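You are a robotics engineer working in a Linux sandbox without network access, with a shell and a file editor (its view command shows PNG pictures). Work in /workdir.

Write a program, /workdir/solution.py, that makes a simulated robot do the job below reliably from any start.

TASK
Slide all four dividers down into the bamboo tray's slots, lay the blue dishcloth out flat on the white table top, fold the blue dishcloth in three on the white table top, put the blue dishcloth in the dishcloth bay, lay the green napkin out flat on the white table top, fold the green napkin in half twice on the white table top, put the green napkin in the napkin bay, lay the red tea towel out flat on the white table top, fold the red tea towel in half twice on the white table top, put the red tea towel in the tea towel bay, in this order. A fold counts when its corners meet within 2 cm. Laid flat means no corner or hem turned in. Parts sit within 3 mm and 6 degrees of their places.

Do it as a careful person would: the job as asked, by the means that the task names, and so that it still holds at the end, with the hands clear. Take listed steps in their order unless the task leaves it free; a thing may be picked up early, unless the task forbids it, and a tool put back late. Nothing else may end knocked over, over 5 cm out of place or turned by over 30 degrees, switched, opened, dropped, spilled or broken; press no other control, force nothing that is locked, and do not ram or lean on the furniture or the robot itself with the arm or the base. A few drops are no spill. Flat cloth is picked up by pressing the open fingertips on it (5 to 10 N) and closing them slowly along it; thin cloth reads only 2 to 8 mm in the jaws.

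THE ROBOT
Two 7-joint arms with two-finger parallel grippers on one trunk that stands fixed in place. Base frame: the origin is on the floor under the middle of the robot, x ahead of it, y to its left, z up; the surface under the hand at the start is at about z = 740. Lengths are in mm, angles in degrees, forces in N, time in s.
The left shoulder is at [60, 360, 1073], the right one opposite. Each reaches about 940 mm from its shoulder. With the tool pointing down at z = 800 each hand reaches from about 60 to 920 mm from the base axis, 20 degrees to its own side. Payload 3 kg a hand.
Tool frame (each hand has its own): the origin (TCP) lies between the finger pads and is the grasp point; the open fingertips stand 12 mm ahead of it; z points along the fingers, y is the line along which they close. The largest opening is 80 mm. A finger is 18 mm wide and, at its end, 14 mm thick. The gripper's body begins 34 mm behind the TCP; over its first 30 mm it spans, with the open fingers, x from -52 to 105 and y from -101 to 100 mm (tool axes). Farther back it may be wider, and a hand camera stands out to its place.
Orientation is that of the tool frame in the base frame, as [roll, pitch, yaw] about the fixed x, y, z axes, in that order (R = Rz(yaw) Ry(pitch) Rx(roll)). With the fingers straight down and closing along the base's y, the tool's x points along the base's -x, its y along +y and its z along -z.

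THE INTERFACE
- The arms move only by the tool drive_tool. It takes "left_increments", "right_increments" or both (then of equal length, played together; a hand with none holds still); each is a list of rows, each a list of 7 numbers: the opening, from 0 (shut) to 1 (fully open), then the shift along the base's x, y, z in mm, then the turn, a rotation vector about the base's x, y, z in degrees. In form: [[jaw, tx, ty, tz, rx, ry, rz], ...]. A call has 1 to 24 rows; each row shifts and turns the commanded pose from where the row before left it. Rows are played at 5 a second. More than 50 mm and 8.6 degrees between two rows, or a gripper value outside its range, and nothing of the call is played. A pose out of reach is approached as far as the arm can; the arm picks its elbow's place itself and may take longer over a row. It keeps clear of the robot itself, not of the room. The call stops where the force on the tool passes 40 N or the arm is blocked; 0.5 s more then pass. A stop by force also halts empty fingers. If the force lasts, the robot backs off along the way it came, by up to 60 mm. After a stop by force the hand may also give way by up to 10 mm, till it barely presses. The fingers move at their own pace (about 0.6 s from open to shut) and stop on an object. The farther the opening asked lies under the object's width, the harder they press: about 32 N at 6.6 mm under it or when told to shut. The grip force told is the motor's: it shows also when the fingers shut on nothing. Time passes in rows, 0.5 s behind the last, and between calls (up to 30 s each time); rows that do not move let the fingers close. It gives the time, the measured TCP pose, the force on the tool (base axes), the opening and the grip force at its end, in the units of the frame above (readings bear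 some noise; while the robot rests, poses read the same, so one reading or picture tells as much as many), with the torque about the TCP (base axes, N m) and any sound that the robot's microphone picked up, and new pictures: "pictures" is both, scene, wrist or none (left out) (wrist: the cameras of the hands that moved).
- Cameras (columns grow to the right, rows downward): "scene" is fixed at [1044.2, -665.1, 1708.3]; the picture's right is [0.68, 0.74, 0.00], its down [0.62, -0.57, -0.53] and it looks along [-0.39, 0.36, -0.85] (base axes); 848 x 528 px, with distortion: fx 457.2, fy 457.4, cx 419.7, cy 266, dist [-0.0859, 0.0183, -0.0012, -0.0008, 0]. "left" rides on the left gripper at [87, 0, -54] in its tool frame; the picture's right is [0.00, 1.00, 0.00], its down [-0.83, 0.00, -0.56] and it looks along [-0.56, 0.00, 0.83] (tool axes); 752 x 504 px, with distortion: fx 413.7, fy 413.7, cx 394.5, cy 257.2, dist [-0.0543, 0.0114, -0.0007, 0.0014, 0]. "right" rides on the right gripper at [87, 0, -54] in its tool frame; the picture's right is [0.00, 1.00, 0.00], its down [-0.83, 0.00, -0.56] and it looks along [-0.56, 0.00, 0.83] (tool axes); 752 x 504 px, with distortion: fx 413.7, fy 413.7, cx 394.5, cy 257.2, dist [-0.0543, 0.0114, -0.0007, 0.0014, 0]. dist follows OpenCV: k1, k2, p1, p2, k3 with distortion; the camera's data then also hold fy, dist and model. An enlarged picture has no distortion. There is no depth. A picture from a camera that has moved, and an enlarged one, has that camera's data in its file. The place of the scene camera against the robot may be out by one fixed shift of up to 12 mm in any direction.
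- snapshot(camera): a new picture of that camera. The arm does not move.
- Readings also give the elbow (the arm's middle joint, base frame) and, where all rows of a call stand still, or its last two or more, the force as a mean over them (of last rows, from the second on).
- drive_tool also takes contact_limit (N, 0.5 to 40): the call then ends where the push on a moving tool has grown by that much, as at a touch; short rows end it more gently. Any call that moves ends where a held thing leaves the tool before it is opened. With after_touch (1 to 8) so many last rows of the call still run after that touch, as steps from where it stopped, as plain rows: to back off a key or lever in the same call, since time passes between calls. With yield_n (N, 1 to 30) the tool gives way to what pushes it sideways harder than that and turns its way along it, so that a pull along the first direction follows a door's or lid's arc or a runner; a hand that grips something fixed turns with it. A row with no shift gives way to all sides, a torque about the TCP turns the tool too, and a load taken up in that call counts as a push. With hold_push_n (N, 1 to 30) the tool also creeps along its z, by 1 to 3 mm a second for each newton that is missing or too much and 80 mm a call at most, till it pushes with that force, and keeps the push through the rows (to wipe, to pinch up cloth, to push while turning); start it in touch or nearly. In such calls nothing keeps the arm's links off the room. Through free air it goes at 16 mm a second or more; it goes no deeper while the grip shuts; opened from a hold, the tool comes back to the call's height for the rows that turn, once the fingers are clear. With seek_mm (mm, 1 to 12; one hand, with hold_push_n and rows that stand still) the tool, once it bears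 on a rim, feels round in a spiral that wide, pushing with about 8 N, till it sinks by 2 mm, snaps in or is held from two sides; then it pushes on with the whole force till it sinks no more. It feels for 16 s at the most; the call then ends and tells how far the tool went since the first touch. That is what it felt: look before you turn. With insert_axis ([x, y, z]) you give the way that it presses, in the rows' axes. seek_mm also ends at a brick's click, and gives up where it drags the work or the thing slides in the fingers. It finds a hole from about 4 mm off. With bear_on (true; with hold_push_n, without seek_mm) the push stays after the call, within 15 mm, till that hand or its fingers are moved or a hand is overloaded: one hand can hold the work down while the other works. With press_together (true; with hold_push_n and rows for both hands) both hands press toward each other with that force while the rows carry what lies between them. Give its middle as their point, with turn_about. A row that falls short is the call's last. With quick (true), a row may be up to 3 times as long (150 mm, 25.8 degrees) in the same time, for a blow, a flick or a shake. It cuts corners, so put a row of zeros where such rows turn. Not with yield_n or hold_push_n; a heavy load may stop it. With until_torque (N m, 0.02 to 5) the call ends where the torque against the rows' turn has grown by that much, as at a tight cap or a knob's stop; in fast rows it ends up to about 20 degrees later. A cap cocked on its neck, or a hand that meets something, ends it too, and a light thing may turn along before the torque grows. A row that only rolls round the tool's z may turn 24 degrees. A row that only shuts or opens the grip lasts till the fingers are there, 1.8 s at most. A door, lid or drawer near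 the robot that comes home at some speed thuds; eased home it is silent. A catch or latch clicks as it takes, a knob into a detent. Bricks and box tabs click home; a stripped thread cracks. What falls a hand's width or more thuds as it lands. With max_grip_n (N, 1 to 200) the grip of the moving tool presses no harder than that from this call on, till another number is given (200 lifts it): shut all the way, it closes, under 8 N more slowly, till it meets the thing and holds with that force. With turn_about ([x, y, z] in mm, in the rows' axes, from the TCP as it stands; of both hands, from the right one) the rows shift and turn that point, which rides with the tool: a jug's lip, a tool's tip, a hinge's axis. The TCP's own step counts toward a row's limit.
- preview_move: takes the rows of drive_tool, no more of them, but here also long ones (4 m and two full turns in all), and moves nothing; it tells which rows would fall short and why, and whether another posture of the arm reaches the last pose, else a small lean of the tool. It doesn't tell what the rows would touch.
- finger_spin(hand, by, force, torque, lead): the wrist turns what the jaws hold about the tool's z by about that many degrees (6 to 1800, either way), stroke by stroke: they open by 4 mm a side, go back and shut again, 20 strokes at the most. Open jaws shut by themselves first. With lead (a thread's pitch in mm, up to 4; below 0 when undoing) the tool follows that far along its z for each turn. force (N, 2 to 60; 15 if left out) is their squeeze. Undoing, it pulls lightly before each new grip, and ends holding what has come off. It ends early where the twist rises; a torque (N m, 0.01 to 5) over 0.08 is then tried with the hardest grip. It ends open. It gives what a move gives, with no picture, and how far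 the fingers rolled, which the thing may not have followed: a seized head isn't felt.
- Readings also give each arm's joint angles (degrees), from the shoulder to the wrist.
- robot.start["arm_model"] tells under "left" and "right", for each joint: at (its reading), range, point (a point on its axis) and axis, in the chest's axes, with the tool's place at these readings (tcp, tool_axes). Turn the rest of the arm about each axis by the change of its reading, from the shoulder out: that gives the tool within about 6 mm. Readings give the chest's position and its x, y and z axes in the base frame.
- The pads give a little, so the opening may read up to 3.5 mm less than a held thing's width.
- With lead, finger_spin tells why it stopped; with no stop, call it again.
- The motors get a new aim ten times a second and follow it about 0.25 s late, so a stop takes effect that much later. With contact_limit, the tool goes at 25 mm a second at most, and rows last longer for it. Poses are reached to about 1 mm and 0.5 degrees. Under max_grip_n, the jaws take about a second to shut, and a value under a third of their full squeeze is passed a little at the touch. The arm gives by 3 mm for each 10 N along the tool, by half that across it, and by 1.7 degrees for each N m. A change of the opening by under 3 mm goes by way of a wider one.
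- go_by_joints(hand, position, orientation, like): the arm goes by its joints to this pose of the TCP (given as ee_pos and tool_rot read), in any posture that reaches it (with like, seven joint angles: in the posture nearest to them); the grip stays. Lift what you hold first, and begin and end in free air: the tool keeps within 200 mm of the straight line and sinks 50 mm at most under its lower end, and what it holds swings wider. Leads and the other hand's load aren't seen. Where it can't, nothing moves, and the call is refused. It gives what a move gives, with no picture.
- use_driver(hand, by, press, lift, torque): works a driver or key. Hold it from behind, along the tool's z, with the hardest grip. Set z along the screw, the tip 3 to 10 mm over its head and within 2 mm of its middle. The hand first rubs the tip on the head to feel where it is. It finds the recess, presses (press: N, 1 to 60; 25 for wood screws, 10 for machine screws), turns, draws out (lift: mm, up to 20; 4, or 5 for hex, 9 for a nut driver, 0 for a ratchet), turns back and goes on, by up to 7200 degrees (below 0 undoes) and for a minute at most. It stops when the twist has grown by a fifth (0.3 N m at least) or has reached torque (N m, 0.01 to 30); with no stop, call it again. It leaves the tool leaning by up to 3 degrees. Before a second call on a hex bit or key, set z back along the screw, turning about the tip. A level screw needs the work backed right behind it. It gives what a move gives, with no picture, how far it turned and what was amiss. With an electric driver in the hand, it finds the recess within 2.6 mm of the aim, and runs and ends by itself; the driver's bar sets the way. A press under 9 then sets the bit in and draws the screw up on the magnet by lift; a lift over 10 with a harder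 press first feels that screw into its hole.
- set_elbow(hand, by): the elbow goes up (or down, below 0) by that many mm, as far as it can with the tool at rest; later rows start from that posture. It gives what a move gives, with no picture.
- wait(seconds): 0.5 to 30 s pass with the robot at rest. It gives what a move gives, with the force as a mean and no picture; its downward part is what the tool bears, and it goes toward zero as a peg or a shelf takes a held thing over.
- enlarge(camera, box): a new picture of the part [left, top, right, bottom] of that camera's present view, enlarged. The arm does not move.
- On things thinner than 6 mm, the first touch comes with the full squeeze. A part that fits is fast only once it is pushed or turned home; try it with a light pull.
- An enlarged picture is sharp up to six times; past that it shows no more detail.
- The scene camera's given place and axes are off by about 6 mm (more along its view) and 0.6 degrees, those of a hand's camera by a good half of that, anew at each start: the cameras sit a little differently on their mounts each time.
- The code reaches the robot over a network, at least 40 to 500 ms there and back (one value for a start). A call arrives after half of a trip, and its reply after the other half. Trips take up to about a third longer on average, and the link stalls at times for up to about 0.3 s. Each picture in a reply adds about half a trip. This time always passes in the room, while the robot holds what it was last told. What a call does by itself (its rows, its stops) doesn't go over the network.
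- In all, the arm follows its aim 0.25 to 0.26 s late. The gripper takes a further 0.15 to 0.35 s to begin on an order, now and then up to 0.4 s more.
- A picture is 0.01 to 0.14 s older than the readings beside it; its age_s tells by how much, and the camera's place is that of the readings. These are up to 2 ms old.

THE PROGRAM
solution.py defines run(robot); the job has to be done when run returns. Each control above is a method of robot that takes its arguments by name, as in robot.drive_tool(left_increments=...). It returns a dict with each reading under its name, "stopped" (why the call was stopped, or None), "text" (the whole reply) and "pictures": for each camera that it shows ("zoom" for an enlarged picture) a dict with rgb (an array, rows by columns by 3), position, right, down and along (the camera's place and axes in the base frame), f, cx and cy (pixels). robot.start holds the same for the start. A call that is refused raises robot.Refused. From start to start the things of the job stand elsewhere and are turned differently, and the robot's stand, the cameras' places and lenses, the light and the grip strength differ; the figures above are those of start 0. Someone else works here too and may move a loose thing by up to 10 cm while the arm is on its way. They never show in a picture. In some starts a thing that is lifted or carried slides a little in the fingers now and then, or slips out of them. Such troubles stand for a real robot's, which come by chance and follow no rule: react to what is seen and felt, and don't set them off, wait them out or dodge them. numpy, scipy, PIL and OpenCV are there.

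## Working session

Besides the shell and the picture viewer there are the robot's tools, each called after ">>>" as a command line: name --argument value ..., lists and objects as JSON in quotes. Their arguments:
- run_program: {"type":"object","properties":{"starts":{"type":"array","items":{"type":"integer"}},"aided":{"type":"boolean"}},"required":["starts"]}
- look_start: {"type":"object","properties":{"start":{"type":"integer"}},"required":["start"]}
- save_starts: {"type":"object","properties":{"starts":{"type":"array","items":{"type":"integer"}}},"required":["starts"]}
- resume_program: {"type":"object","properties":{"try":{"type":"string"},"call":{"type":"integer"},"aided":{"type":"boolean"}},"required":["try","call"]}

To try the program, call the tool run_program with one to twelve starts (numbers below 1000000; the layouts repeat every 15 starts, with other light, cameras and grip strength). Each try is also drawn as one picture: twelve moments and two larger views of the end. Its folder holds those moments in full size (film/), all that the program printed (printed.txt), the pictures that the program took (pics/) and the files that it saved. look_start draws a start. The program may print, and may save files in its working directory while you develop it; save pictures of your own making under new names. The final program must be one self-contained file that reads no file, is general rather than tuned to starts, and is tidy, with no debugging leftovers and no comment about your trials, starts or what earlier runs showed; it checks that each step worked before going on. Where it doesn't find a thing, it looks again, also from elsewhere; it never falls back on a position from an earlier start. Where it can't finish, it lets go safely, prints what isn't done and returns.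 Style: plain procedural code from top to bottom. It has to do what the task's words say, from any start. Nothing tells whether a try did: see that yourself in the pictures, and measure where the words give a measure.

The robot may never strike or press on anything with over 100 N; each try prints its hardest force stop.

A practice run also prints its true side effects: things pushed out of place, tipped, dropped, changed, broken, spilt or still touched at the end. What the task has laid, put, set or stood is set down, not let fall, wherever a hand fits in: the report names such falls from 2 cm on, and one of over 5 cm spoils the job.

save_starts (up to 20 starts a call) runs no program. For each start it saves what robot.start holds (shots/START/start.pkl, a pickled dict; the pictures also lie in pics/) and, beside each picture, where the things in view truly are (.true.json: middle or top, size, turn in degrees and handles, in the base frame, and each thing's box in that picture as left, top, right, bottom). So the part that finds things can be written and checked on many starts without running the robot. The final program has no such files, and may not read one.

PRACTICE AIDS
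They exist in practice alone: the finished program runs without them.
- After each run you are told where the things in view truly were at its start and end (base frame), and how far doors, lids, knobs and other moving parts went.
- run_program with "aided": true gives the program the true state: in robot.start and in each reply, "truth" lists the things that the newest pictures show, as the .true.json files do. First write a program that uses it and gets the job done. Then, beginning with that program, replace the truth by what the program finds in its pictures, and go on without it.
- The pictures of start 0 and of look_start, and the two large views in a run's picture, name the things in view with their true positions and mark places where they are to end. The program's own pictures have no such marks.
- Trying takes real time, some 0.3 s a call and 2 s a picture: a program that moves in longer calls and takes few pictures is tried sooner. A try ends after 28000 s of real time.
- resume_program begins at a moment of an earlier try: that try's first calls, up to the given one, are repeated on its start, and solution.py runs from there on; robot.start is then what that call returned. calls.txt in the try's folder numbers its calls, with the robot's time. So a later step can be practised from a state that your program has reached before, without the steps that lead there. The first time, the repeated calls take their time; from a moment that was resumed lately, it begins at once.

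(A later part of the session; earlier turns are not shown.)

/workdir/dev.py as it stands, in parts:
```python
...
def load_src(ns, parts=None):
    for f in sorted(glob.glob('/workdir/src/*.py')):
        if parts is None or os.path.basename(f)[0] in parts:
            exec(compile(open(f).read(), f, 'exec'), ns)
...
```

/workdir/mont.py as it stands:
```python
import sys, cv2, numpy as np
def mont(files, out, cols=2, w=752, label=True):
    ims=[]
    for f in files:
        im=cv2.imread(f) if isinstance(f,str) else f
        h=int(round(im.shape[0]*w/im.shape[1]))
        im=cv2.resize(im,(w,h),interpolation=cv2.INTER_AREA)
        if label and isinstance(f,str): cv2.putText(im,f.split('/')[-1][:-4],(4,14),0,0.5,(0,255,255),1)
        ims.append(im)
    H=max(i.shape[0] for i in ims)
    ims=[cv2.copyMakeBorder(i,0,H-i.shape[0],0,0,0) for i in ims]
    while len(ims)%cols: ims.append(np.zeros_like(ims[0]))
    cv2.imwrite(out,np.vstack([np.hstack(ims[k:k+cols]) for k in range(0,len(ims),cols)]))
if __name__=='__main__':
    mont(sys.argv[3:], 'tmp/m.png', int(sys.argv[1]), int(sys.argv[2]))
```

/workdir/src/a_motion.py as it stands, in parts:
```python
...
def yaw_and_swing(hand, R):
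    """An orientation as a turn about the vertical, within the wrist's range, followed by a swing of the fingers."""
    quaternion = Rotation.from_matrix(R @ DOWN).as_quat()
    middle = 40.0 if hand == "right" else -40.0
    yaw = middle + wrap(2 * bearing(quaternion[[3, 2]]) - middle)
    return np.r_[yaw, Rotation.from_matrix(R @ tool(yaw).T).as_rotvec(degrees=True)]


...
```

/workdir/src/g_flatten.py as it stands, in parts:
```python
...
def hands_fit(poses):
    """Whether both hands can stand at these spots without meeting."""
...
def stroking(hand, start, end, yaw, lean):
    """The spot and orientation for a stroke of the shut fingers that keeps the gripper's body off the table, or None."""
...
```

```bash
cd /workdir && cat src/b_camera.py && tail -n 9 runs/034_start133/calls.log | cut -c1-520
```

```text
# ---------------------------------------------------------------- cameras

def project(cam, points):
    """Pixel coordinates of points of the base frame."""
    d = np.asarray(points, float) - cam["position"]
    depth = np.maximum(d @ cam["along"], 1.0)
    x, y = np.clip(d @ cam["right"] / depth, -1.4, 1.4), np.clip(d @ cam["down"] / depth, -1.4, 1.4)
    if cam.get("dist") is not None:
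        k1, k2, p1, p2, k3 = cam["dist"]
        r2 = x * x + y * y
        gain = 1 + r2 * (k1 + r2 * (k2 + r2 * k3))
        x, y = (x * gain + 2 * p1 * x * y + p2 * (r2 + 2 * x * x),
                y * gain + p1 * (r2 + 2 * y * y) + 2 * p2 * x * y)
    return np.stack([cam["f"] * x + cam["cx"], cam.get("fy", cam["f"]) * y + cam["cy"]], -1)


def sample(image, pixels, outside=0):
    """Values of a picture at an array of pixel coordinates."""
    pixels = np.asarray(pixels, np.float32)
    grid = pixels.reshape(-1, pixels.shape[-2], 2)
    values = cv2.remap(image, grid, None, cv2.INTER_LINEAR, borderValue=(outside,) * 3)
    return values.reshape(pixels.shape[:-1] + image.shape[2:])


def plane_grid(box, z, step=1.0):
    """Points of a level plane; rows run along x and columns along y."""
    xs, ys = np.meshgrid(np.arange(box[0], box[1], step), np.arange(box[2], box[3], step), indexing="ij")
    return np.stack([xs, ys, np.full_like(xs, z, dtype=float)], -1)


def remounted(cam, mount):
    """The camera shifted and turned in its own axes by three lengths and three angles."""
    axes = np.column_stack([cam["right"], cam["down"], cam["along"]])
    turned = axes @ Rotation.from_rotvec(mount[3:], degrees=True).as_matrix()
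    return {**cam, "position": cam["position"] + axes @ mount[:3],
            "right": turned[:, 0], "down": turned[:, 1], "along": turned[:, 2]}


def finger_mask(cam, gap):
    """The pixels of a hand's camera that its own fingers may cover."""
    c, s = math.cos(math.radians(CAMERA_PITCH)), math.sin(math.radians(CAMERA_PITCH))
    own = {**cam, "position": CAMERA_IN_TOOL, "right": np.array([0.0, 1.0, 0.0]),
           "down": np.array([-c, 0.0, -s]), "along": np.array([-s, 0.0, c])}
    mask = np.zeros(cam["rgb"].shape[:2], np.uint8)
    for side in (-1, 1):
        corners = [(x, side * (gap / 2 + y), z) for x in (-12, 12)
                   for y, z in ((-4, 14), (17, 14), (-4, -10), (18, -3), (4, -30), (38, -30))]
        cv2.fillConvexPoly(mask, cv2.convexHull(np.int32(project(own, corners))), 1)
    return mask > 0


def make_view(cam, valid):
    """A picture with the table's colour taken as white; valid marks the pixels that can be trusted."""
    rgb = cam["rgb"].astype(np.float32) + 4
    spread = np.log(rgb.max(2) / rgb.min(2))
    light = rgb.mean(2)
    bright = valid & (light > 0.6 * np.percentile(light[valid], 90)) & (rgb.max(2) < 250)
    pale = bright & (spread < np.clip(np.percentile(np.r_[spread[bright], 0], 15) + 0.1, 0.33, 0.55))
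    white = np.median(rgb[pale], 0) if pale.sum() > 2000 else np.full(3, np.percentile(light, 90))
    colour = (rgb / white).astype(np.float32)
    logs = np.log(cv2.GaussianBlur(colour, (0, 0), 0.7))
    return {**cam, "colour": colour, "logs": logs, "valid": valid.astype(np.float32)}


def view_of(hand):
    """The newest picture of a hand's camera, ready for measuring."""
    cam = remounted(state["reply"]["pictures"][hand], state["mount"][hand])
    return make_view(cam, ~finger_mask(cam, opening(hand)))


def scene_view(corners):
    """A new picture of the scene camera, ready for measuring the part of the table within these corners."""
    cam = state["robot"].snapshot(camera="scene")["pictures"]["scene"]
    return make_view(cam, cv2.fillConvexPoly(np.zeros(cam["rgb"].shape[:2], np.uint8), np.int32(project(cam, corners)), 1) > 0)


def look(hand, target, height, yaw, *others, tilts=(0, 12, 24, 34)):
    """Bring a hand's camera over the target and take a picture; others are waypoints of the other hand."""
    go(both(way(hand, *viewpoint(hand, target, height, yaw, tilts), 80, speed=450), *others), pictures="wrist")
    return view_of(hand)


def seen(view, points):
    return sample(view["valid"], project(view, points)) > 0.99


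def hue_and_depth(logs):
    """The hue (0 is red, 45 orange, 90 yellow) and the depth of a colour, whatever the light on it."""
    red, yellow = logs[..., 0] - logs[..., 1], logs[..., 1] - logs[..., 2]
    return np.degrees(np.arctan2(yellow, red)), np.hypot(red, yellow)


def is_bamboo(logs):
    hue, depth = hue_and_depth(logs)
    return (hue > 47) & (hue < 80) & (depth > 0.3)


def is_walnut(logs, yellowest=44):
    hue, depth = hue_and_depth(logs)
    return (hue > 8) & (hue < yellowest) & (depth > 0.17)


def is_table(logs):
    return (np.ptp(logs, axis=-1) < 0.22) & (logs.mean(-1) > -1.1)


def table_map(views, box, z, step, test):
    """Per point of a level plane, the share of the pictures showing it in which it passes the test; nan if none does."""
    grid = plane_grid(box, z, step)
    votes, count = 0.0, 0.0
    for view in views:
        pixels = project(view, grid)
        shown = sample(view["valid"], pixels) > 0.99
        votes, count = votes + shown * test(sample(view["logs"], pixels)), count + shown
    return np.where(count > 0, votes / np.maximum(count, 1), np.nan)
257 real 1673 sim 579.1 drive_tool rows 11 {'quick': True} | l [443.2, 205.5, 763.3] [179.7, 0.1, 90.3] f [-0.2, -1.3, -0.8] w 2.7 j [4, 22, 12, 150, -28, 9, -47] | r [442.2, -107.6, 763.7] [-179.9, 0.2, -90.0] f [1.0, 2.2, 0.5] w 2.5 j [17, 25, 12, 142, -22, 14, -40] || stops so far: 4, the hardest at 40 N
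258 real 1678 sim None snapshot rows 0 {'camera': 'scene'}
259 real 1694 sim 581.9 drive_tool rows 8 {} | l [641.4, 208.4, 1017.2] [180.0, 0.2, 90.2] f [0.2, -2.3, 0.6] w 2.7 j [-10, 13, 26, 111, -7, 57, -71] | r [640.4, -105.1, 1016.8] [180.0, 0.2, -90.0] f [0.1, 1.7, -0.4] w 2.5 j [4, 19, 21, 103, -8, 59, -61] || stops so far: 4, the hardest at 40 N
260 real 1706 sim 583.9 drive_tool rows 1 {} | l [641.4, 208.4, 1016.7] [179.9, 0.1, 90.2] f [-0.04, -0.24, -0.06] w 60.1 j [-10, 13, 26, 111, -7, 57, -70] || stops so far: 4, the hardest at 40 N
261 real 1711 sim 585.0 drive_tool rows 2 {} | l [640.8, 207.6, 1087.0] [179.9, 0.1, 90.2] f [0.8, -0.6, -0.1] w 60.1 j [-10, 9, 27, 106, -4, 66, -72] || stops so far: 4, the hardest at 40 N
262 real 1739 sim 590.8 drive_tool rows 24 {} | l [419.3, 467.1, 1048.8] [-179.9, 0.1, -180.0] f [-0.36, -0.04, -0.01] w 60.1 j [-31, -30, 14, 151, 8, 58, -23] | r [608.0, 257.7, 1229.2] [-149.9, 20.2, -72.5] f [0.16, 0.34, 0.13] w 2.5 j [32, 36, 26, 59, -20, 52, -46] || stops so far: 4, the hardest at 40 N
263 real 1744 sim 591.8 drive_tool rows 2 {} | l [419.2, 467.2, 1048.8] [-179.9, 0.1, -180.0] f [-0.02, 0.14, 0.03] w 60.1 j [-31, -30, 14, 151, 8, 58, -23] | r [608.0, 257.0, 1229.2] [-149.9, 20.2, -72.5] f [0.08, 0.07, -0.01] w 2.5 j [32, 36, 26, 60, -20, 52, -46] || stops so far: 4, the hardest at 40 N
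264 real 1765 sim 595.2 drive_tool rows 15 {} | r [692.9, -137.1, 818.8] [-178.1, 1.8, -77.8] f [0.2, 1.5, 0.7] w 2.5 j [2, 42, 18, 100, -17, 39, -73] || stops so far: 5, the hardest at 40 N / stopped in row 14 (right hand): the force on the tool passed its limit at 40 N (the readings are from after the stop); the commande
265 real 1785 sim 598.9 drive_tool rows 24 {} | l [486.5, 293.4, 1088.3] [162.5, -1.0, 87.3] f [-0.1, -0.1, -0.5] w 72.2 j [-2, -30, 11, 151, 4, 42, -87] | r [699.6, -137.2, 820.3] [-177.9, 10.7, -77.7] f [-0.6, 0.4, 2.7] w 2.5 j [-5, 44, 25, 99, -10, 38, -81] || stops so far: 6, the hardest at 41 N / stopped in row 15 (right hand): the force on the tool passed its limit at 41 N (the readings are from after the stop); the commande
```

```bash
cd /workdir && python3 mont.py 5 400 runs/034_start135/r0[2-9].png runs/034_start135/r1[0-9].png runs/034_start135/r20.png runs/034_start137/r06.png
```

```text
(no output)
```

View /workdir/tmp/m.png

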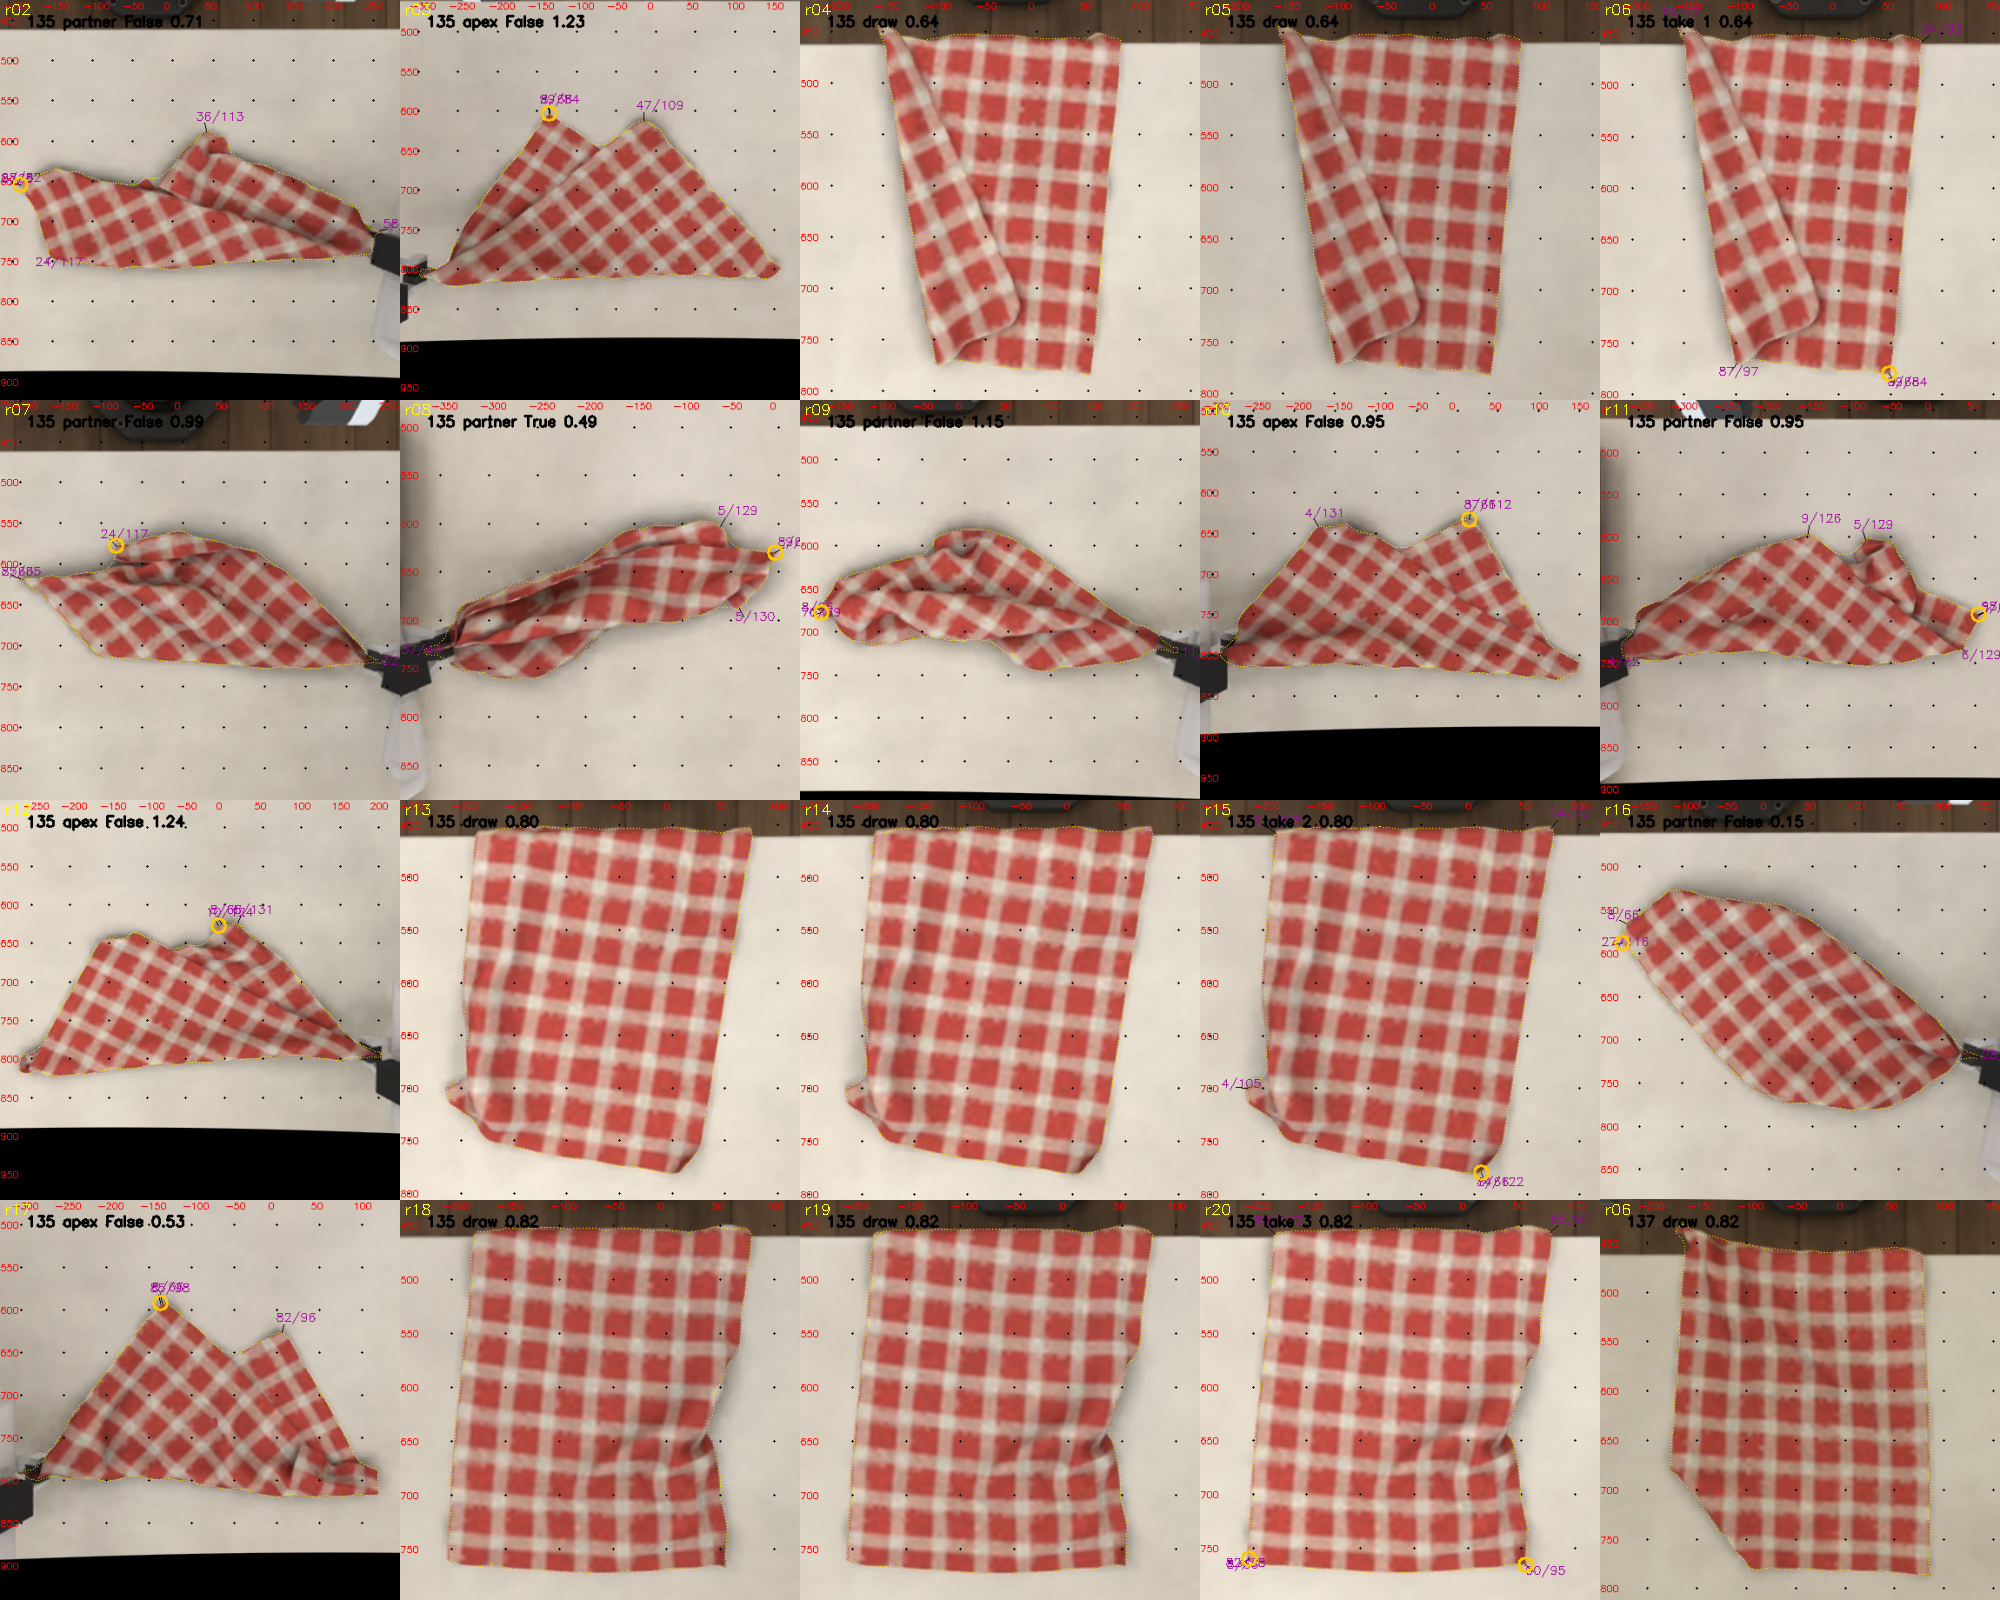

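```bash
cd /workdir && cat > tmp/chk_draw.py <<'EOF'
import sys; sys.path.insert(0,'/workdir')
import dev; dev.load_src(globals())
np.set_printoptions(precision=1, suppress=True)
for y0 in (-50, 0, 50):
  for xfar in (765, 785):
    for lean in (0, 10, 18):
        out=[]; poses={}
        for hand in HANDS:
            spot=np.array([xfar-20, y0-20+SIDE[hand]*116, 740.]); pull=min(487+370-xfar, 850-spot[0])
            ps=stroking(hand, spot, spot+[pull,0,0], (lean-120)*SIDE[hand], lean); poses[hand]=ps
            out.append(None if ps is None else (yaw_and_swing(hand, ps[1]).round(0)))
        print(y0, xfar, lean, out, hands_fit(poses))
EOF
python3 tmp/chk_draw.py; grep -n "drawn" runs/03[0-4]_start*/notes.txt | cut -c1-200 | head -60
```

```text
-50 765 0 [None, array([120.,   2.,  -8.,  -0.])] False
-50 765 10 [None, array([111.,  12.,  -6.,  -0.])] False
-50 765 18 [None, array([104.,  20.,  -6.,  -0.])] False
-50 785 0 [None, array([120.,   2.,  -8.,  -0.])] False
-50 785 10 [None, array([111.,  12.,  -6.,  -0.])] False
-50 785 18 [None, array([104.,  20.,  -6.,  -0.])] False
0 765 0 [array([-120.,   -6.,  -17.,    0.]), array([120.,   4., -13.,  -0.])] True
0 765 10 [array([-112.,  -15.,  -13.,    0.]), array([111.,  13., -10.,  -0.])] True
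0 765 18 [array([-163.,  -16.,  -13.,    0.]), array([141.,  19.,  -9.,   0.])] True
0 785 0 [array([-120.,   -6.,  -17.,    0.]), array([120.,   4., -13.,  -0.])] True
0 785 10 [array([-112.,  -15.,  -13.,    0.]), array([111.,  13., -10.,  -0.])] True
0 785 18 [array([-163.,  -16.,  -13.,    0.]), array([141.,  19.,  -9.,   0.])] True
50 765 0 [array([-120.,   -3.,  -12.,    0.]), array([120.,   7., -19.,   0.])] True
50 765 10 [array([-111.,  -13.,  -10.,    0.]), array([140.,  15., -15.,  -0.])] True
50 765 18 [array([-141.,  -18.,   -9.,   -0.]), None] False
50 785 0 [array([-120.,   -3.,  -12.,    0.]), array([120.,   7., -19.,   0.])] True
50 785 10 [array([-111.,  -13.,  -10.,    0.]), array([140.,  15., -15.,  -0.])] True
50 785 18 [array([-141.,  -18.,   -9.,   -0.]), None] False
runs/031_start100/notes.txt:84:[261 587] drawn {'left': array([122.9,   2. ,   0. ]), 'right': array([87.7, -2. ,  0. ])} None
runs/031_start100/notes.txt:100:[300 684] drawn {'left': array([93.,  2.,  0.]), 'right': array([150.,  -2.,   0.])} None
runs/031_start102/notes.txt:71:[179 371] drawn {'left': array([147.6,   2. ,   0. ]), 'right': array([150.,  -2.,   0.])} None
runs/031_start103/notes.txt:80:[213 515] drawn {'left': array([86.2,  2. ,  0. ]), 'right': array([112.4,  -2. ,   0. ])} None
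runs/031_start104/notes.txt:36:[132 298] drawn {'left': array([62.3,  2. ,  0. ]), 'right': array([91.4, -2. ,  0. ])} None
runs/031_start104/notes.txt:50:[174 414] drawn {'left': array([90.7,  2. ,  0. ]), 'right': array([87.2, -2. ,  0. ])} None
runs/031_start104/notes.txt:68:[220 524] drawn {'left': array([136.1,   2. ,   0. ]), 'right': array([71.5, -2. ,  0. ])} None
runs/031_start104/notes.txt:82:[261 625] drawn {'left': array([76.5,  2. ,  0. ]), 'right': array([82.9, -2. ,  0. ])} None
runs/031_start107/notes.txt:49:[170 420] drawn {'left': array([67.8,  2. ,  0. ]), 'right': array([91.3, -2. ,  0. ])} None
runs/031_start107/notes.txt:78:[238 597] drawn {'left': array([107.8,   2. ,   0. ]), 'right': array([74.5, -2. ,  0. ])} None
runs/031_start107/notes.txt:86:[260 660] drawn {'left': array([73.7,  2. ,  0. ]), 'right': array([93., -2.,  0.])} None
runs/031_start96/notes.txt:125:[284 633] drawn {'left': array([30.,  2.,  0.]), 'right': array([30., -2.,  0.])} None
runs/031_start96/notes.txt:132:[304 677] drawn {'left': array([30.,  2.,  0.]), 'right': array([30., -2.,  0.])} None
runs/031_start96/notes.txt:139:[324 722] drawn {'left': array([30.,  2.,  0.]), 'right': array([30., -2.,  0.])} None
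runs/031_start96/notes.txt:146:[344 764] drawn {'left': array([30.,  2.,  0.]), 'right': array([30., -2.,  0.])} None
runs/031_start96/notes.txt:153:[363 807] drawn {'left': array([30.,  2.,  0.]), 'right': array([30., -2.,  0.])} None
runs/031_start96/notes.txt:160:[382 849] drawn {'left': array([30.,  2.,  0.]), 'right': array([30., -2.,  0.])} None
runs/031_start96/notes.txt:167:[401 890] drawn {'left': array([30.,  2.,  0.]), 'right': array([30., -2.,  0.])} None
runs/031_start98/notes.txt:95:[303 775] drawn {'left': array([78.4,  2. ,  0. ]), 'right': array([93., -2.,  0.])} None
runs/031_start99/notes.txt:145:[409 878] drawn {'left': array([127.4,   2. ,   0. ]), 'right': array([150.,  -2.,   0.])} None
runs/032_start108/notes.txt:146:[518 1268] drawn {'left': array([200.,   2.,   0.]), 'right': array([200.,  -2.,   0.])} None
runs/032_start108/notes.txt:148:[526 1284] drawn {'left': array([20.,  8.,  0.]), 'right': array([20., -8.,  0.])} None
runs/032_start108/notes.txt:155:[547 1338] drawn {'left': array([94.7,  2. ,  0. ]), 'right': array([62.1, -2. ,  0. ])} None
runs/032_start109/notes.txt:37:[136 329] drawn {'left': array([139.3,   2. ,   0. ]), 'right': array([139.5,  -2. ,   0. ])} None
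runs/032_start109/notes.txt:39:[142 344] drawn {'left': array([20.,  8.,  0.]), 'right': array([20., -8.,  0.])} None
runs/032_start109/notes.txt:147:[466 1261] drawn {'left': array([73.4,  2. ,  0. ]), 'right': array([96.3, -2. ,  0. ])} None
runs/032_start109/notes.txt:149:[473 1276] drawn {'left': array([20.,  8.,  0.]), 'right': array([20., -8.,  0.])} None
runs/032_start110/notes.txt:130:[467 1162] drawn {'left': array([95.9,  2. ,  0. ]), 'right': array([119.3,  -2. ,   0. ])} None
runs/032_start110/notes.txt:132:[474 1178] drawn {'left': array([20.,  8.,  0.]), 'right': array([20., -8.,  0.])} None
runs/032_start110/notes.txt:139:[494 1230] drawn {'left': array([107.1,   2. ,   0. ]), 'right': array([126.9,  -2. ,   0. ])} None
runs/032_start110/notes.txt:141:[500 1245] drawn {'left': array([20.,  8.,  0.]), 'right': array([20., -8.,  0.])} None
runs/032_start110/notes.txt:148:[519 1296] drawn {'left': array([91.7,  2. ,  0. ]), 'right': array([127.9,  -2. ,   0. ])} None
runs/032_start110/notes.txt:150:[526 1312] drawn {'left': array([20.,  8.,  0.]), 'right': array([20., -8.,  0.])} None
runs/032_start110/notes.txt:157:[545 1361] drawn {'left': array([81.,  2.,  0.]), 'right': array([98., -2.,  0.])} None
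runs/032_start110/notes.txt:159:[551 1376] drawn {'left': array([20.,  8.,  0.]), 'right': array([20., -8.,  0.])} None
runs/032_start111/notes.txt:51:[185 472] drawn {'left': array([132.9,   2. ,   0. ]), 'right': array([147.8,  -2. ,   0. ])} None
runs/032_start111/notes.txt:146:[502 1379] drawn {'left': array([87.8,  2. ,  0. ]), 'right': array([64.6, -2. ,  0. ])} None
runs/032_start112/notes.txt:33:[128 282] drawn {'left': array([158.,   2.,   0.]), 'right': array([157.9,  -2. ,   0. ])} None
runs/032_start112/notes.txt:35:[134 296] drawn {'left': array([20.,  8.,  0.]), 'right': array([20., -8.,  0.])} None
runs/032_start112/notes.txt:92:[333 848] drawn {'left': array([86.3,  2. ,  0. ]), 'right': array([111.4,  -2. ,   0. ])} None
runs/032_start112/notes.txt:136:[479 1238] drawn {'left': array([73.,  2.,  0.]), 'right': array([92.5, -2. ,  0. ])} None
runs/032_start112/notes.txt:138:[485 1251] drawn {'left': array([47.6,  2. ,  0. ]), 'right': array([74.6, -2. ,  0. ])} None
runs/032_start112/notes.txt:157:[550 1428] drawn {'left': array([82.9,  2. ,  0. ]), 'right': array([65.4, -2. ,  0. ])} None
runs/032_start113/notes.txt:41:[154 329] drawn {'left': array([123.,   2.,   0.]), 'right': array([135.6,  -2. ,   0. ])} None
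runs/032_start113/notes.txt:67:[233 537] drawn {'left': array([80.1,  2. ,  0. ]), 'right': array([118.,  -2.,   0.])} None
runs/032_start113/notes.txt:74:[252 583] drawn {'left': array([94.9,  2. ,  0. ]), 'right': array([104.4,  -2. ,   0. ])} None
runs/032_start114/notes.txt:94:[332 855] drawn {'left': array([100.9,   2. ,   0. ]), 'right': array([103.,  -2.,   0.])} None
runs/032_start115/notes.txt:31:[116 279] drawn {'left': array([159.2,   2. ,   0. ]), 'right': array([120.,  -2.,   0.])} None
runs/032_start115/notes.txt:53:[183 470] drawn {'left': array([141.4,   2. ,   0. ]), 'right': array([132.,  -2.,   0.])} None
runs/032_start116/notes.txt:39:[145 331] drawn {'left': array([137.1,   2. ,   0. ]), 'right': array([130.4,  -2. ,   0. ])} None
runs/032_start116/notes.txt:41:[151 344] drawn {'left': array([20.,  8.,  0.]), 'right': array([20., -8.,  0.])} None
runs/032_start116/notes.txt:93:[314 773] drawn {'left': array([76.3,  2. ,  0. ]), 'right': array([83., -2.,  0.])} None
runs/032_start116/notes.txt:95:[321 788] drawn {'left': array([20.,  8.,  0.]), 'right': array([20., -8.,  0.])} None
runs/032_start116/notes.txt:102:[343 834] drawn {'left': array([81.3,  2. ,  0. ]), 'right': array([104.2,  -2. ,   0. ])} None
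runs/032_start116/notes.txt:104:[349 846] drawn {'left': array([20.,  8.,  0.]), 'right': array([20., -8.,  0.])} None
runs/032_start116/notes.txt:111:[369 896] drawn {'left': array([84.2,  2. ,  0. ]), 'right': array([95.1, -2. ,  0. ])} None
runs/032_start116/notes.txt:113:[376 911] drawn {'left': array([20.,  8.,  0.]), 'right': array([20., -8.,  0.])} None
runs/032_start116/notes.txt:120:[395 956] drawn {'left': array([79.4,  2. ,  0. ]), 'right': array([103.4,  -2. ,   0. ])} None
runs/032_start116/notes.txt:122:[402 971] drawn {'left': array([20.,  8.,  0.]), 'right': array([20., -8.,  0.])} None
runs/032_start116/notes.txt:129:[422 1019] drawn {'left': array([79.8,  2. ,  0. ]), 'right': array([97.8, -2. ,  0. ])} None
```

```bash
cd /workdir && cat > tmp/seq.py <<'EOF'
import sys,re,glob
for run in sys.argv[1:]:
  for f in sorted(glob.glob('runs/%s_start*/notes.txt'%run)):
    out=[]
    for l in open(f):
        m=re.match(r'\[(\d+) (\d+)\] (.*)',l)
        if not m: continue
        t,s=int(m[2]),m[3]
        if s.startswith('CLOTH'): out.append('\n   %s@%d:'%(s.split()[1][0].upper(),t))
        elif s.startswith('shot'):
            w=s.split()
            if w[2]=='take': out.append('T'+w[4])
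            elif w[2]=='partner': out.append('p'+w[3][0])
            elif w[2]=='apex': out.append('a')
            elif w[2]=='draw': out.append('D'+w[3])
            elif '>' in w: out.append('<%s@%d>'%(' '.join(w[w.index('>')+1:w.index('area')]) if 'area' in w else 'None',t))
        elif s.startswith('stretched'): out.append('s%s'%s.split()[2])
        elif s.startswith('covered'): out.append('c%s'%s.split()[1])
        elif s.startswith('drawn'): out.append('+')
    print(f.split('/')[1],' '.join(out))
EOF
python3 tmp/seq.py 031 032 033 034 | grep -E "^0|R@|G@" | cut -c1-420
```

```text
031_start100 
   G@372: T60) p( s337 p( p( p( p( T60) s204 D0.70 + <flat@590> <folded once@620> <crumpled@649> T60) s238 D0.55 + T60) p( p( s196
031_start101 
   R@199: T60) p( s438 p( s324
031_start102 
031_start103 
   G@191: T60) p( s335 p( s312 p( p( p( p( T60) s199 T42) p( s322 p( s200 D0.73 + <flat@520> <folded once@551> <crumpled@583> T60) p( T60) p( s245 p(
031_start104 
   R@198: T60) p( s435 p( s221 D0.84 + T60) p( s434 p( s237 D0.81 + T60) p( s435 p( s240 D0.69 + T60) p( s434 p( s351 D0.82 + <flat@628> <folded once@655>
031_start105 
031_start106 
   G@212: T60) p( s300 p( s294 p( s264 p( p( p( s241 p( p( p( s232 p( s188
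031_start107 
   R@304: T60) p( s390 p( s230 D0.82 + T60) p( s434 p( p( s408 p( s243 D0.82 + T60) s249 D0.84 + T60) p( s434 p( s315 T60)
031_start96 
031_start97 
   G@222: T60) p( s335 p( p( p( p( T60) s211
031_start98 
   R@570: T60) p( s434 p( s525 p( T60) p( s429 p( s333 D0.80 + T60) s329 p( s433 p( p(
031_start99 
032_start108 
   G@733: T0.22 pF s332 pT s181 c0.32 pF s334 pT s334 pT s306 pF s186 c0.1 pT s305 pT s284 pF s298 pT s295 pT s282 pF s176 c0.28 pT 
   R@1192: T0.21 pF s322 c0.97 D0.62 + D0.94 + T0.96 s351 c1.0 D0.85 + <flat@1342> <folded once@1369> <folded@1398> <in its bay@1442>
032_start109 
   G@683: T0.25 pF s203 c0.0 pT s205 c0.0 pF s217 c0.2 pT s208 c0.0 pT s192 c0.0 pF s199 c0.0 pT s190 c0.0 pT s166 c0.0 pF s190 c0.02 pT s177 c0.0 pT s152 pF 
   R@1150: T0.19 pF s401 pF s325 c1.0 D0.80 + D1.00 + <flat@1280> <folded once@1308> <crumpled@1345> T0.29 T0.27 s172 pF s174 pF T0.25 pF s351 c0.02
032_start110 
   G@948: T0.19 pF s337 pT s179 c0.18 pF s320 pT s238 pF s187 c1.0 D0.67 + D0.95 + T0.95 s205 c1.0 D0.66 + D0.97 + T0.97 s197 c1.0 D0.65 + D0.94 + T0.96 s203 c1.0 D0.73 + D0.95 + T0.95
032_start111 
   G@654: T0.22 pF s325 pT s164 pF s327 pT s212 c0.0 pT s242 pF s179 pF s289 pT s277 pF s283 pT s225 pF s199 c0.62 pF s191 
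   R@1120: T0.22 pF s433 pF s193 pF s407 pF s301 pF s431 pF s324 c1.0 D0.86 + <flat@1384> <folded once@1411> <crumpled@1441> T0.30 s180 c0.0 pT
032_start112 
   G@666: T0.25 pF s336 pT s177 pF s336 pT s185 c1.0 D0.76 + <flat@853> <folded once@880> <crumpled@907> T0.29 pF s306 pT s309 pF s173 pF s317 pT s303 pF 
   R@1124: T0.23 pF s428 pF s217 c1.0 D0.84 + D0.94 + <flat@1256> <crumpled@1278> T0.50 pF s356 pF s434 pF s341 c1.0 D0.89 + <flat@1431> <folded once@1460> <folded@1489>
032_start113 
   G@389: T0.21 pF T0.27 pF s336 pT s203 c0.9 D0.68 + T0.89 s197 c1.0 D0.75 + <flat@587> <crumpled@616> T0.52 s186 pF s219 c0.03 pF s223 c0.0 pT s200 c0.07 pT s168 pF s184 pF 
   R@858: T0.20 pF s369 pF s384 pF s352 c0.53 pT s320 c0.49 pT s318 c0.2 pF s403 pF s331 c0.01 pT s427 pF s301 pF s435 pF s312 c1.0 D0.79
032_start114 
   G@662: T0.25 pF s236 c0.51 pT s226 c0.5 pF s334 pT s185 c1.0 D0.72 + <flat@859> <folded once@888> <folded@921> <crumpled@957> T0.28 pF s169 pF s169 pF s248 pF 
   R@1125: T0.20 pF s313 c0.3 pT s435 pF s325 c0.38 pT s336 c0.5 pT s343 c0.54 pF s379 pF s361 pF s434 pF s428 pF pF
032_start115 
   G@662: T0.23 pF s218 c0.54 pT pT s224 c0.48 pF s248 pF s233 c0.44 pT s204 c0.82 T0.24 pF s198 c0.04 pT s175 pF s335 pF s184 pF s310 
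   R@1124: T0.20 pF s389 pF s351 c0.66 pF s436 pF s432 pF s192 pF s366 pF s284 pF s413 pF s416 pF s314 c1.0 D0.81
032_start116 
   G@689: T0.21 pF s217 c1.0 D0.88 + D1.02 + T1.02 s209 c1.0 D0.79 + D1.00 + T1.00 s205 c1.0 D0.80 + D1.01 + T0.99 s196 c1.0 D0.78 + D1.00 + T0.99 s227 c1.0 D0.80 + D1.00 + T1.00 s215 c1.0 D0.79 + D1.00 + T1.00 
   R@1142: T0.24 pF s335 c1.0 D0.84 + <flat@1222> <folded once@1252> <crumpled@1286> T0.35 pF s431 pF s225 c1.0 D0.74 + T0.74 pF s437 pF s433 pF s210
032_start117 
   G@708: T0.21 pF T0.20 pF s273 pF s173 pF s332 pT s178 pF s334 pF s175 pF s335 pT s168 pF s335 pT s315 pT 
   R@1174: T0.19 pF s434 pF s321 c1.0 D0.83 + <flat@1293> <crumpled@1319> T0.51 pF s310 c0.25 pT s344 c0.48 pF s334 c0.22 pT s339 c0.31 pT
032_start118 
   G@431: T0.26 pF s336 pT s177 pF s335 pT s321 pT s321 pF s177 pF s334 pT s191 c0.97 T0.55 pF s332 pT pT pT s176 c0.9 T0.52 
   R@897: T0.23 pF s433 pF s218 c1.0 D0.84 + D1.02 + <flat@1015> <folded once@1046> <crumpled@1082> T0.34 s179 c0.12 pT s342 pF s434 pF s326 c1.0 D0.83 + <flat@1220> <folded once@1247> <crumpled@1276> T0.28 pF s334
032_start119 
   G@758: T0.15 pF s193 c0.17 pT s189 c0.07 pF s206 c0.0 pT s248 pF s215 c0.37 pF s234 c0.1 pT s187 c1.0 D0.66 + D0.94 + T0.96 s187 pF s329 pT 
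   R@1221: T0.14 pF s365 pF s359 c0.58 pF s349 c0.38 pT s355 pF s333 c0.08 pF s335 c0.03 pT
033_start120 
   G@65: T0.26 pF s334 a s181 c1.0 D0.68 + T0.91 s200 c1.0 D0.72 + T0.89 pF s210 c1.0 D0.73 + <flat@325> <folded once@352>
033_start121 
   R@91: T0.25 s313 c0.97 T0.51 s266 c1.0 D0.62 + D0.85 + T0.86 pF s434 a s313 c1.0 D0.80 + <flat@327> <folded once@354> <folded@390> T0.26 pF s191 c0.52 pT s202 c0.45 pF s277 c0.44 pT s392 a s291
033_start122 
   G@61: T0.28 s323 a s184 c1.0 D0.71 + <flat@160> <folded once@185>
033_start123 
   R@99: T0.20 pF s335 c0.26 pT pT s428 a s190 c0.67 pT pT s219 c0.36 pF s358 c0.11 pT pT pT pT s335 c0.17 T0.20 pF pT s434
033_start124 
   G@76: T0.35 pF s331 a a s197 c0.14 pF s210 c1.0 D0.73 + T0.90 s200 c1.0 D0.70 + <flat@312> <folded once@337>
033_start125 
   R@91: T0.19 pF s372 pF s431 a s321 c0.33 pT s360 c0.14 pF s354 c0.83 pT s338 c0.35 T0.27 pF pT pT s398 a s261 c0.93 D0.63 + T0.88 pF
033_start126 
   G@72: T0.32 pF s262 pF s235 c0.2 pF s244 c0.11 pT s205 c0.16 pF s268 pT s197 c1.0 D0.66 + T0.89 pF s332 a s182 c1.0 D0.70 + T0.92 s193 c0.97 D0.65 + <flat@595> <folded once@627>
033_start127 
   R@89: T0.23 pF s432 a s432 a s436 a s527 a s501 a s576 T0.26 pF pT s431 a s197 c1.0 D0.83 + D1.01 + <flat@494> <crumpled@528> T0.50 T0.50 pF s434 a a a
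033_start128 
   G@66: T0.31 s332 a s249 pF s332 a s183 pF s337 a s188 c0.99 D0.77 + T0.83 s197 c1.0 D0.78 + T0.93 s212 c1.0 D0.71 + <flat@420> <crumpled@451> T0.48 pF s335 a a s172 c0.8 D0.61 + T0.93 s228 c1.0 D0.79 +
033_start129 
   R@90: T0.20 pF s395 a s199 c1.0 D0.78 + D0.91 + T0.91 s247 c1.0 D0.85 + D1.00 + T0.94 pF s313 c0.7 pT s365 pF s338 c0.99 D0.80 + D0.99 + T0.92 s306 c0.97 D0.76 + T0.90 s290 c0.87 D0.68 +
033_start130 
033_start131 
034_start132 
   G@208: T0.26 pF s269 pF s193 c0.97 D0.67 + <flat@331> <folded once@357> <crumpled@388> T0.29 pF s326 a pF s323 a s167 c0.15 pF s291 a s207 c0.98 D0.68 + T1.00 s218 c1.0 D0.82 + <flat@680> <folded once@706> <crumpled@741> T0.27 pF s228 c0.02
034_start133 
   R@499: T0.23 T0.23 pF s313 c0.09
034_start134 
   G@260: T0.28 pF s335 a a pF s336 a a s176 c1.0 D0.59 + T0.84 s225 c0.97 D0.82 + T1.00 s189 c0.88 D0.56 + T0.77 s218 c0.89 D0.63 + <flat@664> <folded once@698> <crumpled@734> T0.19 pF pT
034_start135 
   R@232: T0.18 pF s433 a s203 c0.96 D0.64 D0.64 T0.64 pF s327 c0.6 pT s302 c0.61 pF s417 a s329 c0.39 pF s434 a s229 c0.96 D0.80 D0.80 T0.80 pF s432 a s226 c1.0 D0.82 D0.82 T0.82
034_start136 
   G@484: T0.28 pF pF s333 a s181 c0.14 pF s204 c1.0 D0.78 + <flat@684> <folded once@717> <crumpled@756> T0.29 pF pT
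034_start137 
   R@417: T0.22 pF s328 c0.04 pT s356 c0.38 pF s431 a s221 c0.99 D0.82 D0.82 T0.82 pF s323 c0.16 pT s301 c0.12
034_start138 
   G@209: T0.32 pF s333 a s191 c1.0 D0.75 + <flat@332> <folded once@361> <crumpled@396> T0.27 pF s159 c0.0 pT pT s255 pF s253 pT s196 c0.44 pF s227 c0.23 pT s268 T0.22
034_start139 
   R@283: T0.19 pF s391 a s315 c0.95 D0.74 + T0.86 s241 c1.0 D0.88 + <flat@458> <folded once@482> <crumpled@513> T0.29 pF s289 c0.79 D0.64 + D0.74 + T0.78 s253 c1.0 D0.71 + D0.85 + T0.85 pF s403 a
034_start140 
   G@219: T0.32 pF pF pF s229 c0.87 T0.48 s173 c0.0 T0.28 T0.25 T0.25 pF pT s293 a pT s291 a s216 c0.74 pT T0.48 pF s251 pT pF pT
034_start141 
   R@425: T0.21 pF s389 a pF s413 a s284 c0.25 pF s433 a s223 c1.0 D0.84 D0.84 T0.84 s221 c1.0 D0.84 +
034_start142 
   G@278: T0.30 pF s210 c1.0 D0.59 + T0.87 s226 c1.0 D0.76 + T0.95 pF s314 a s182 c1.0 D0.74 + T0.96 s189 c1.0 D0.69 + T1.01 pF s302 a s182 c1.0 D0.69 + <flat@680> <folded once@710> <crumpled@743> T0.37 pF s188 c0.39
034_start143 
   R@280: T0.19 pF s405 a s216 c1.0 D0.73 + D0.88 + T0.94 pF s434 a s308 c1.0 D0.80 + T1.00 s308 c0.99 D0.64 + T0.96 pF s432 a s328 c1.0 D0.67 + T1.01 pF
```

```bash
cd /workdir && python3 mont.py 5 400 runs/034_start137/r0[1-4].png runs/034_start137/r0[89].png runs/034_start137/r10.png runs/034_start133/r0[23].png runs/034_start141/r0[2-6].png runs/034_start143/r0[6].png runs/034_start143/r1[026].png  $(grep -H "take . 1.0" runs/034_start13[24]/notes.txt runs/034_start142/notes.txt | sed -E 's/(.*)notes.txt.*shot ([0-9]+) .*/\1 \2/' | awk '{printf "%sr%02d.png ", $1, $2}'); grep -H "take . 1.0" runs/034_start13[24]/notes.txt runs/034_start142/notes.txt
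```

```text
runs/034_start132/notes.txt:[271 625] shot 16 take 1 1.00 area 62407 at [618.4 -34.9] [249.  247.1 254.8 251.9] [8.5 8.7]
runs/034_start134/notes.txt:[208 552] shot 11 take 2 1.00 area 62753 at [618.1  64. ] [251.9 251.1 252.1 250.7] [16.5 24.3]
runs/034_start142/notes.txt:[242 563] shot 12 take 4 1.01 area 62968 at [612.9 -12.6] [249.9 252.9 257.7 243.6] [8.4 9.4]
```

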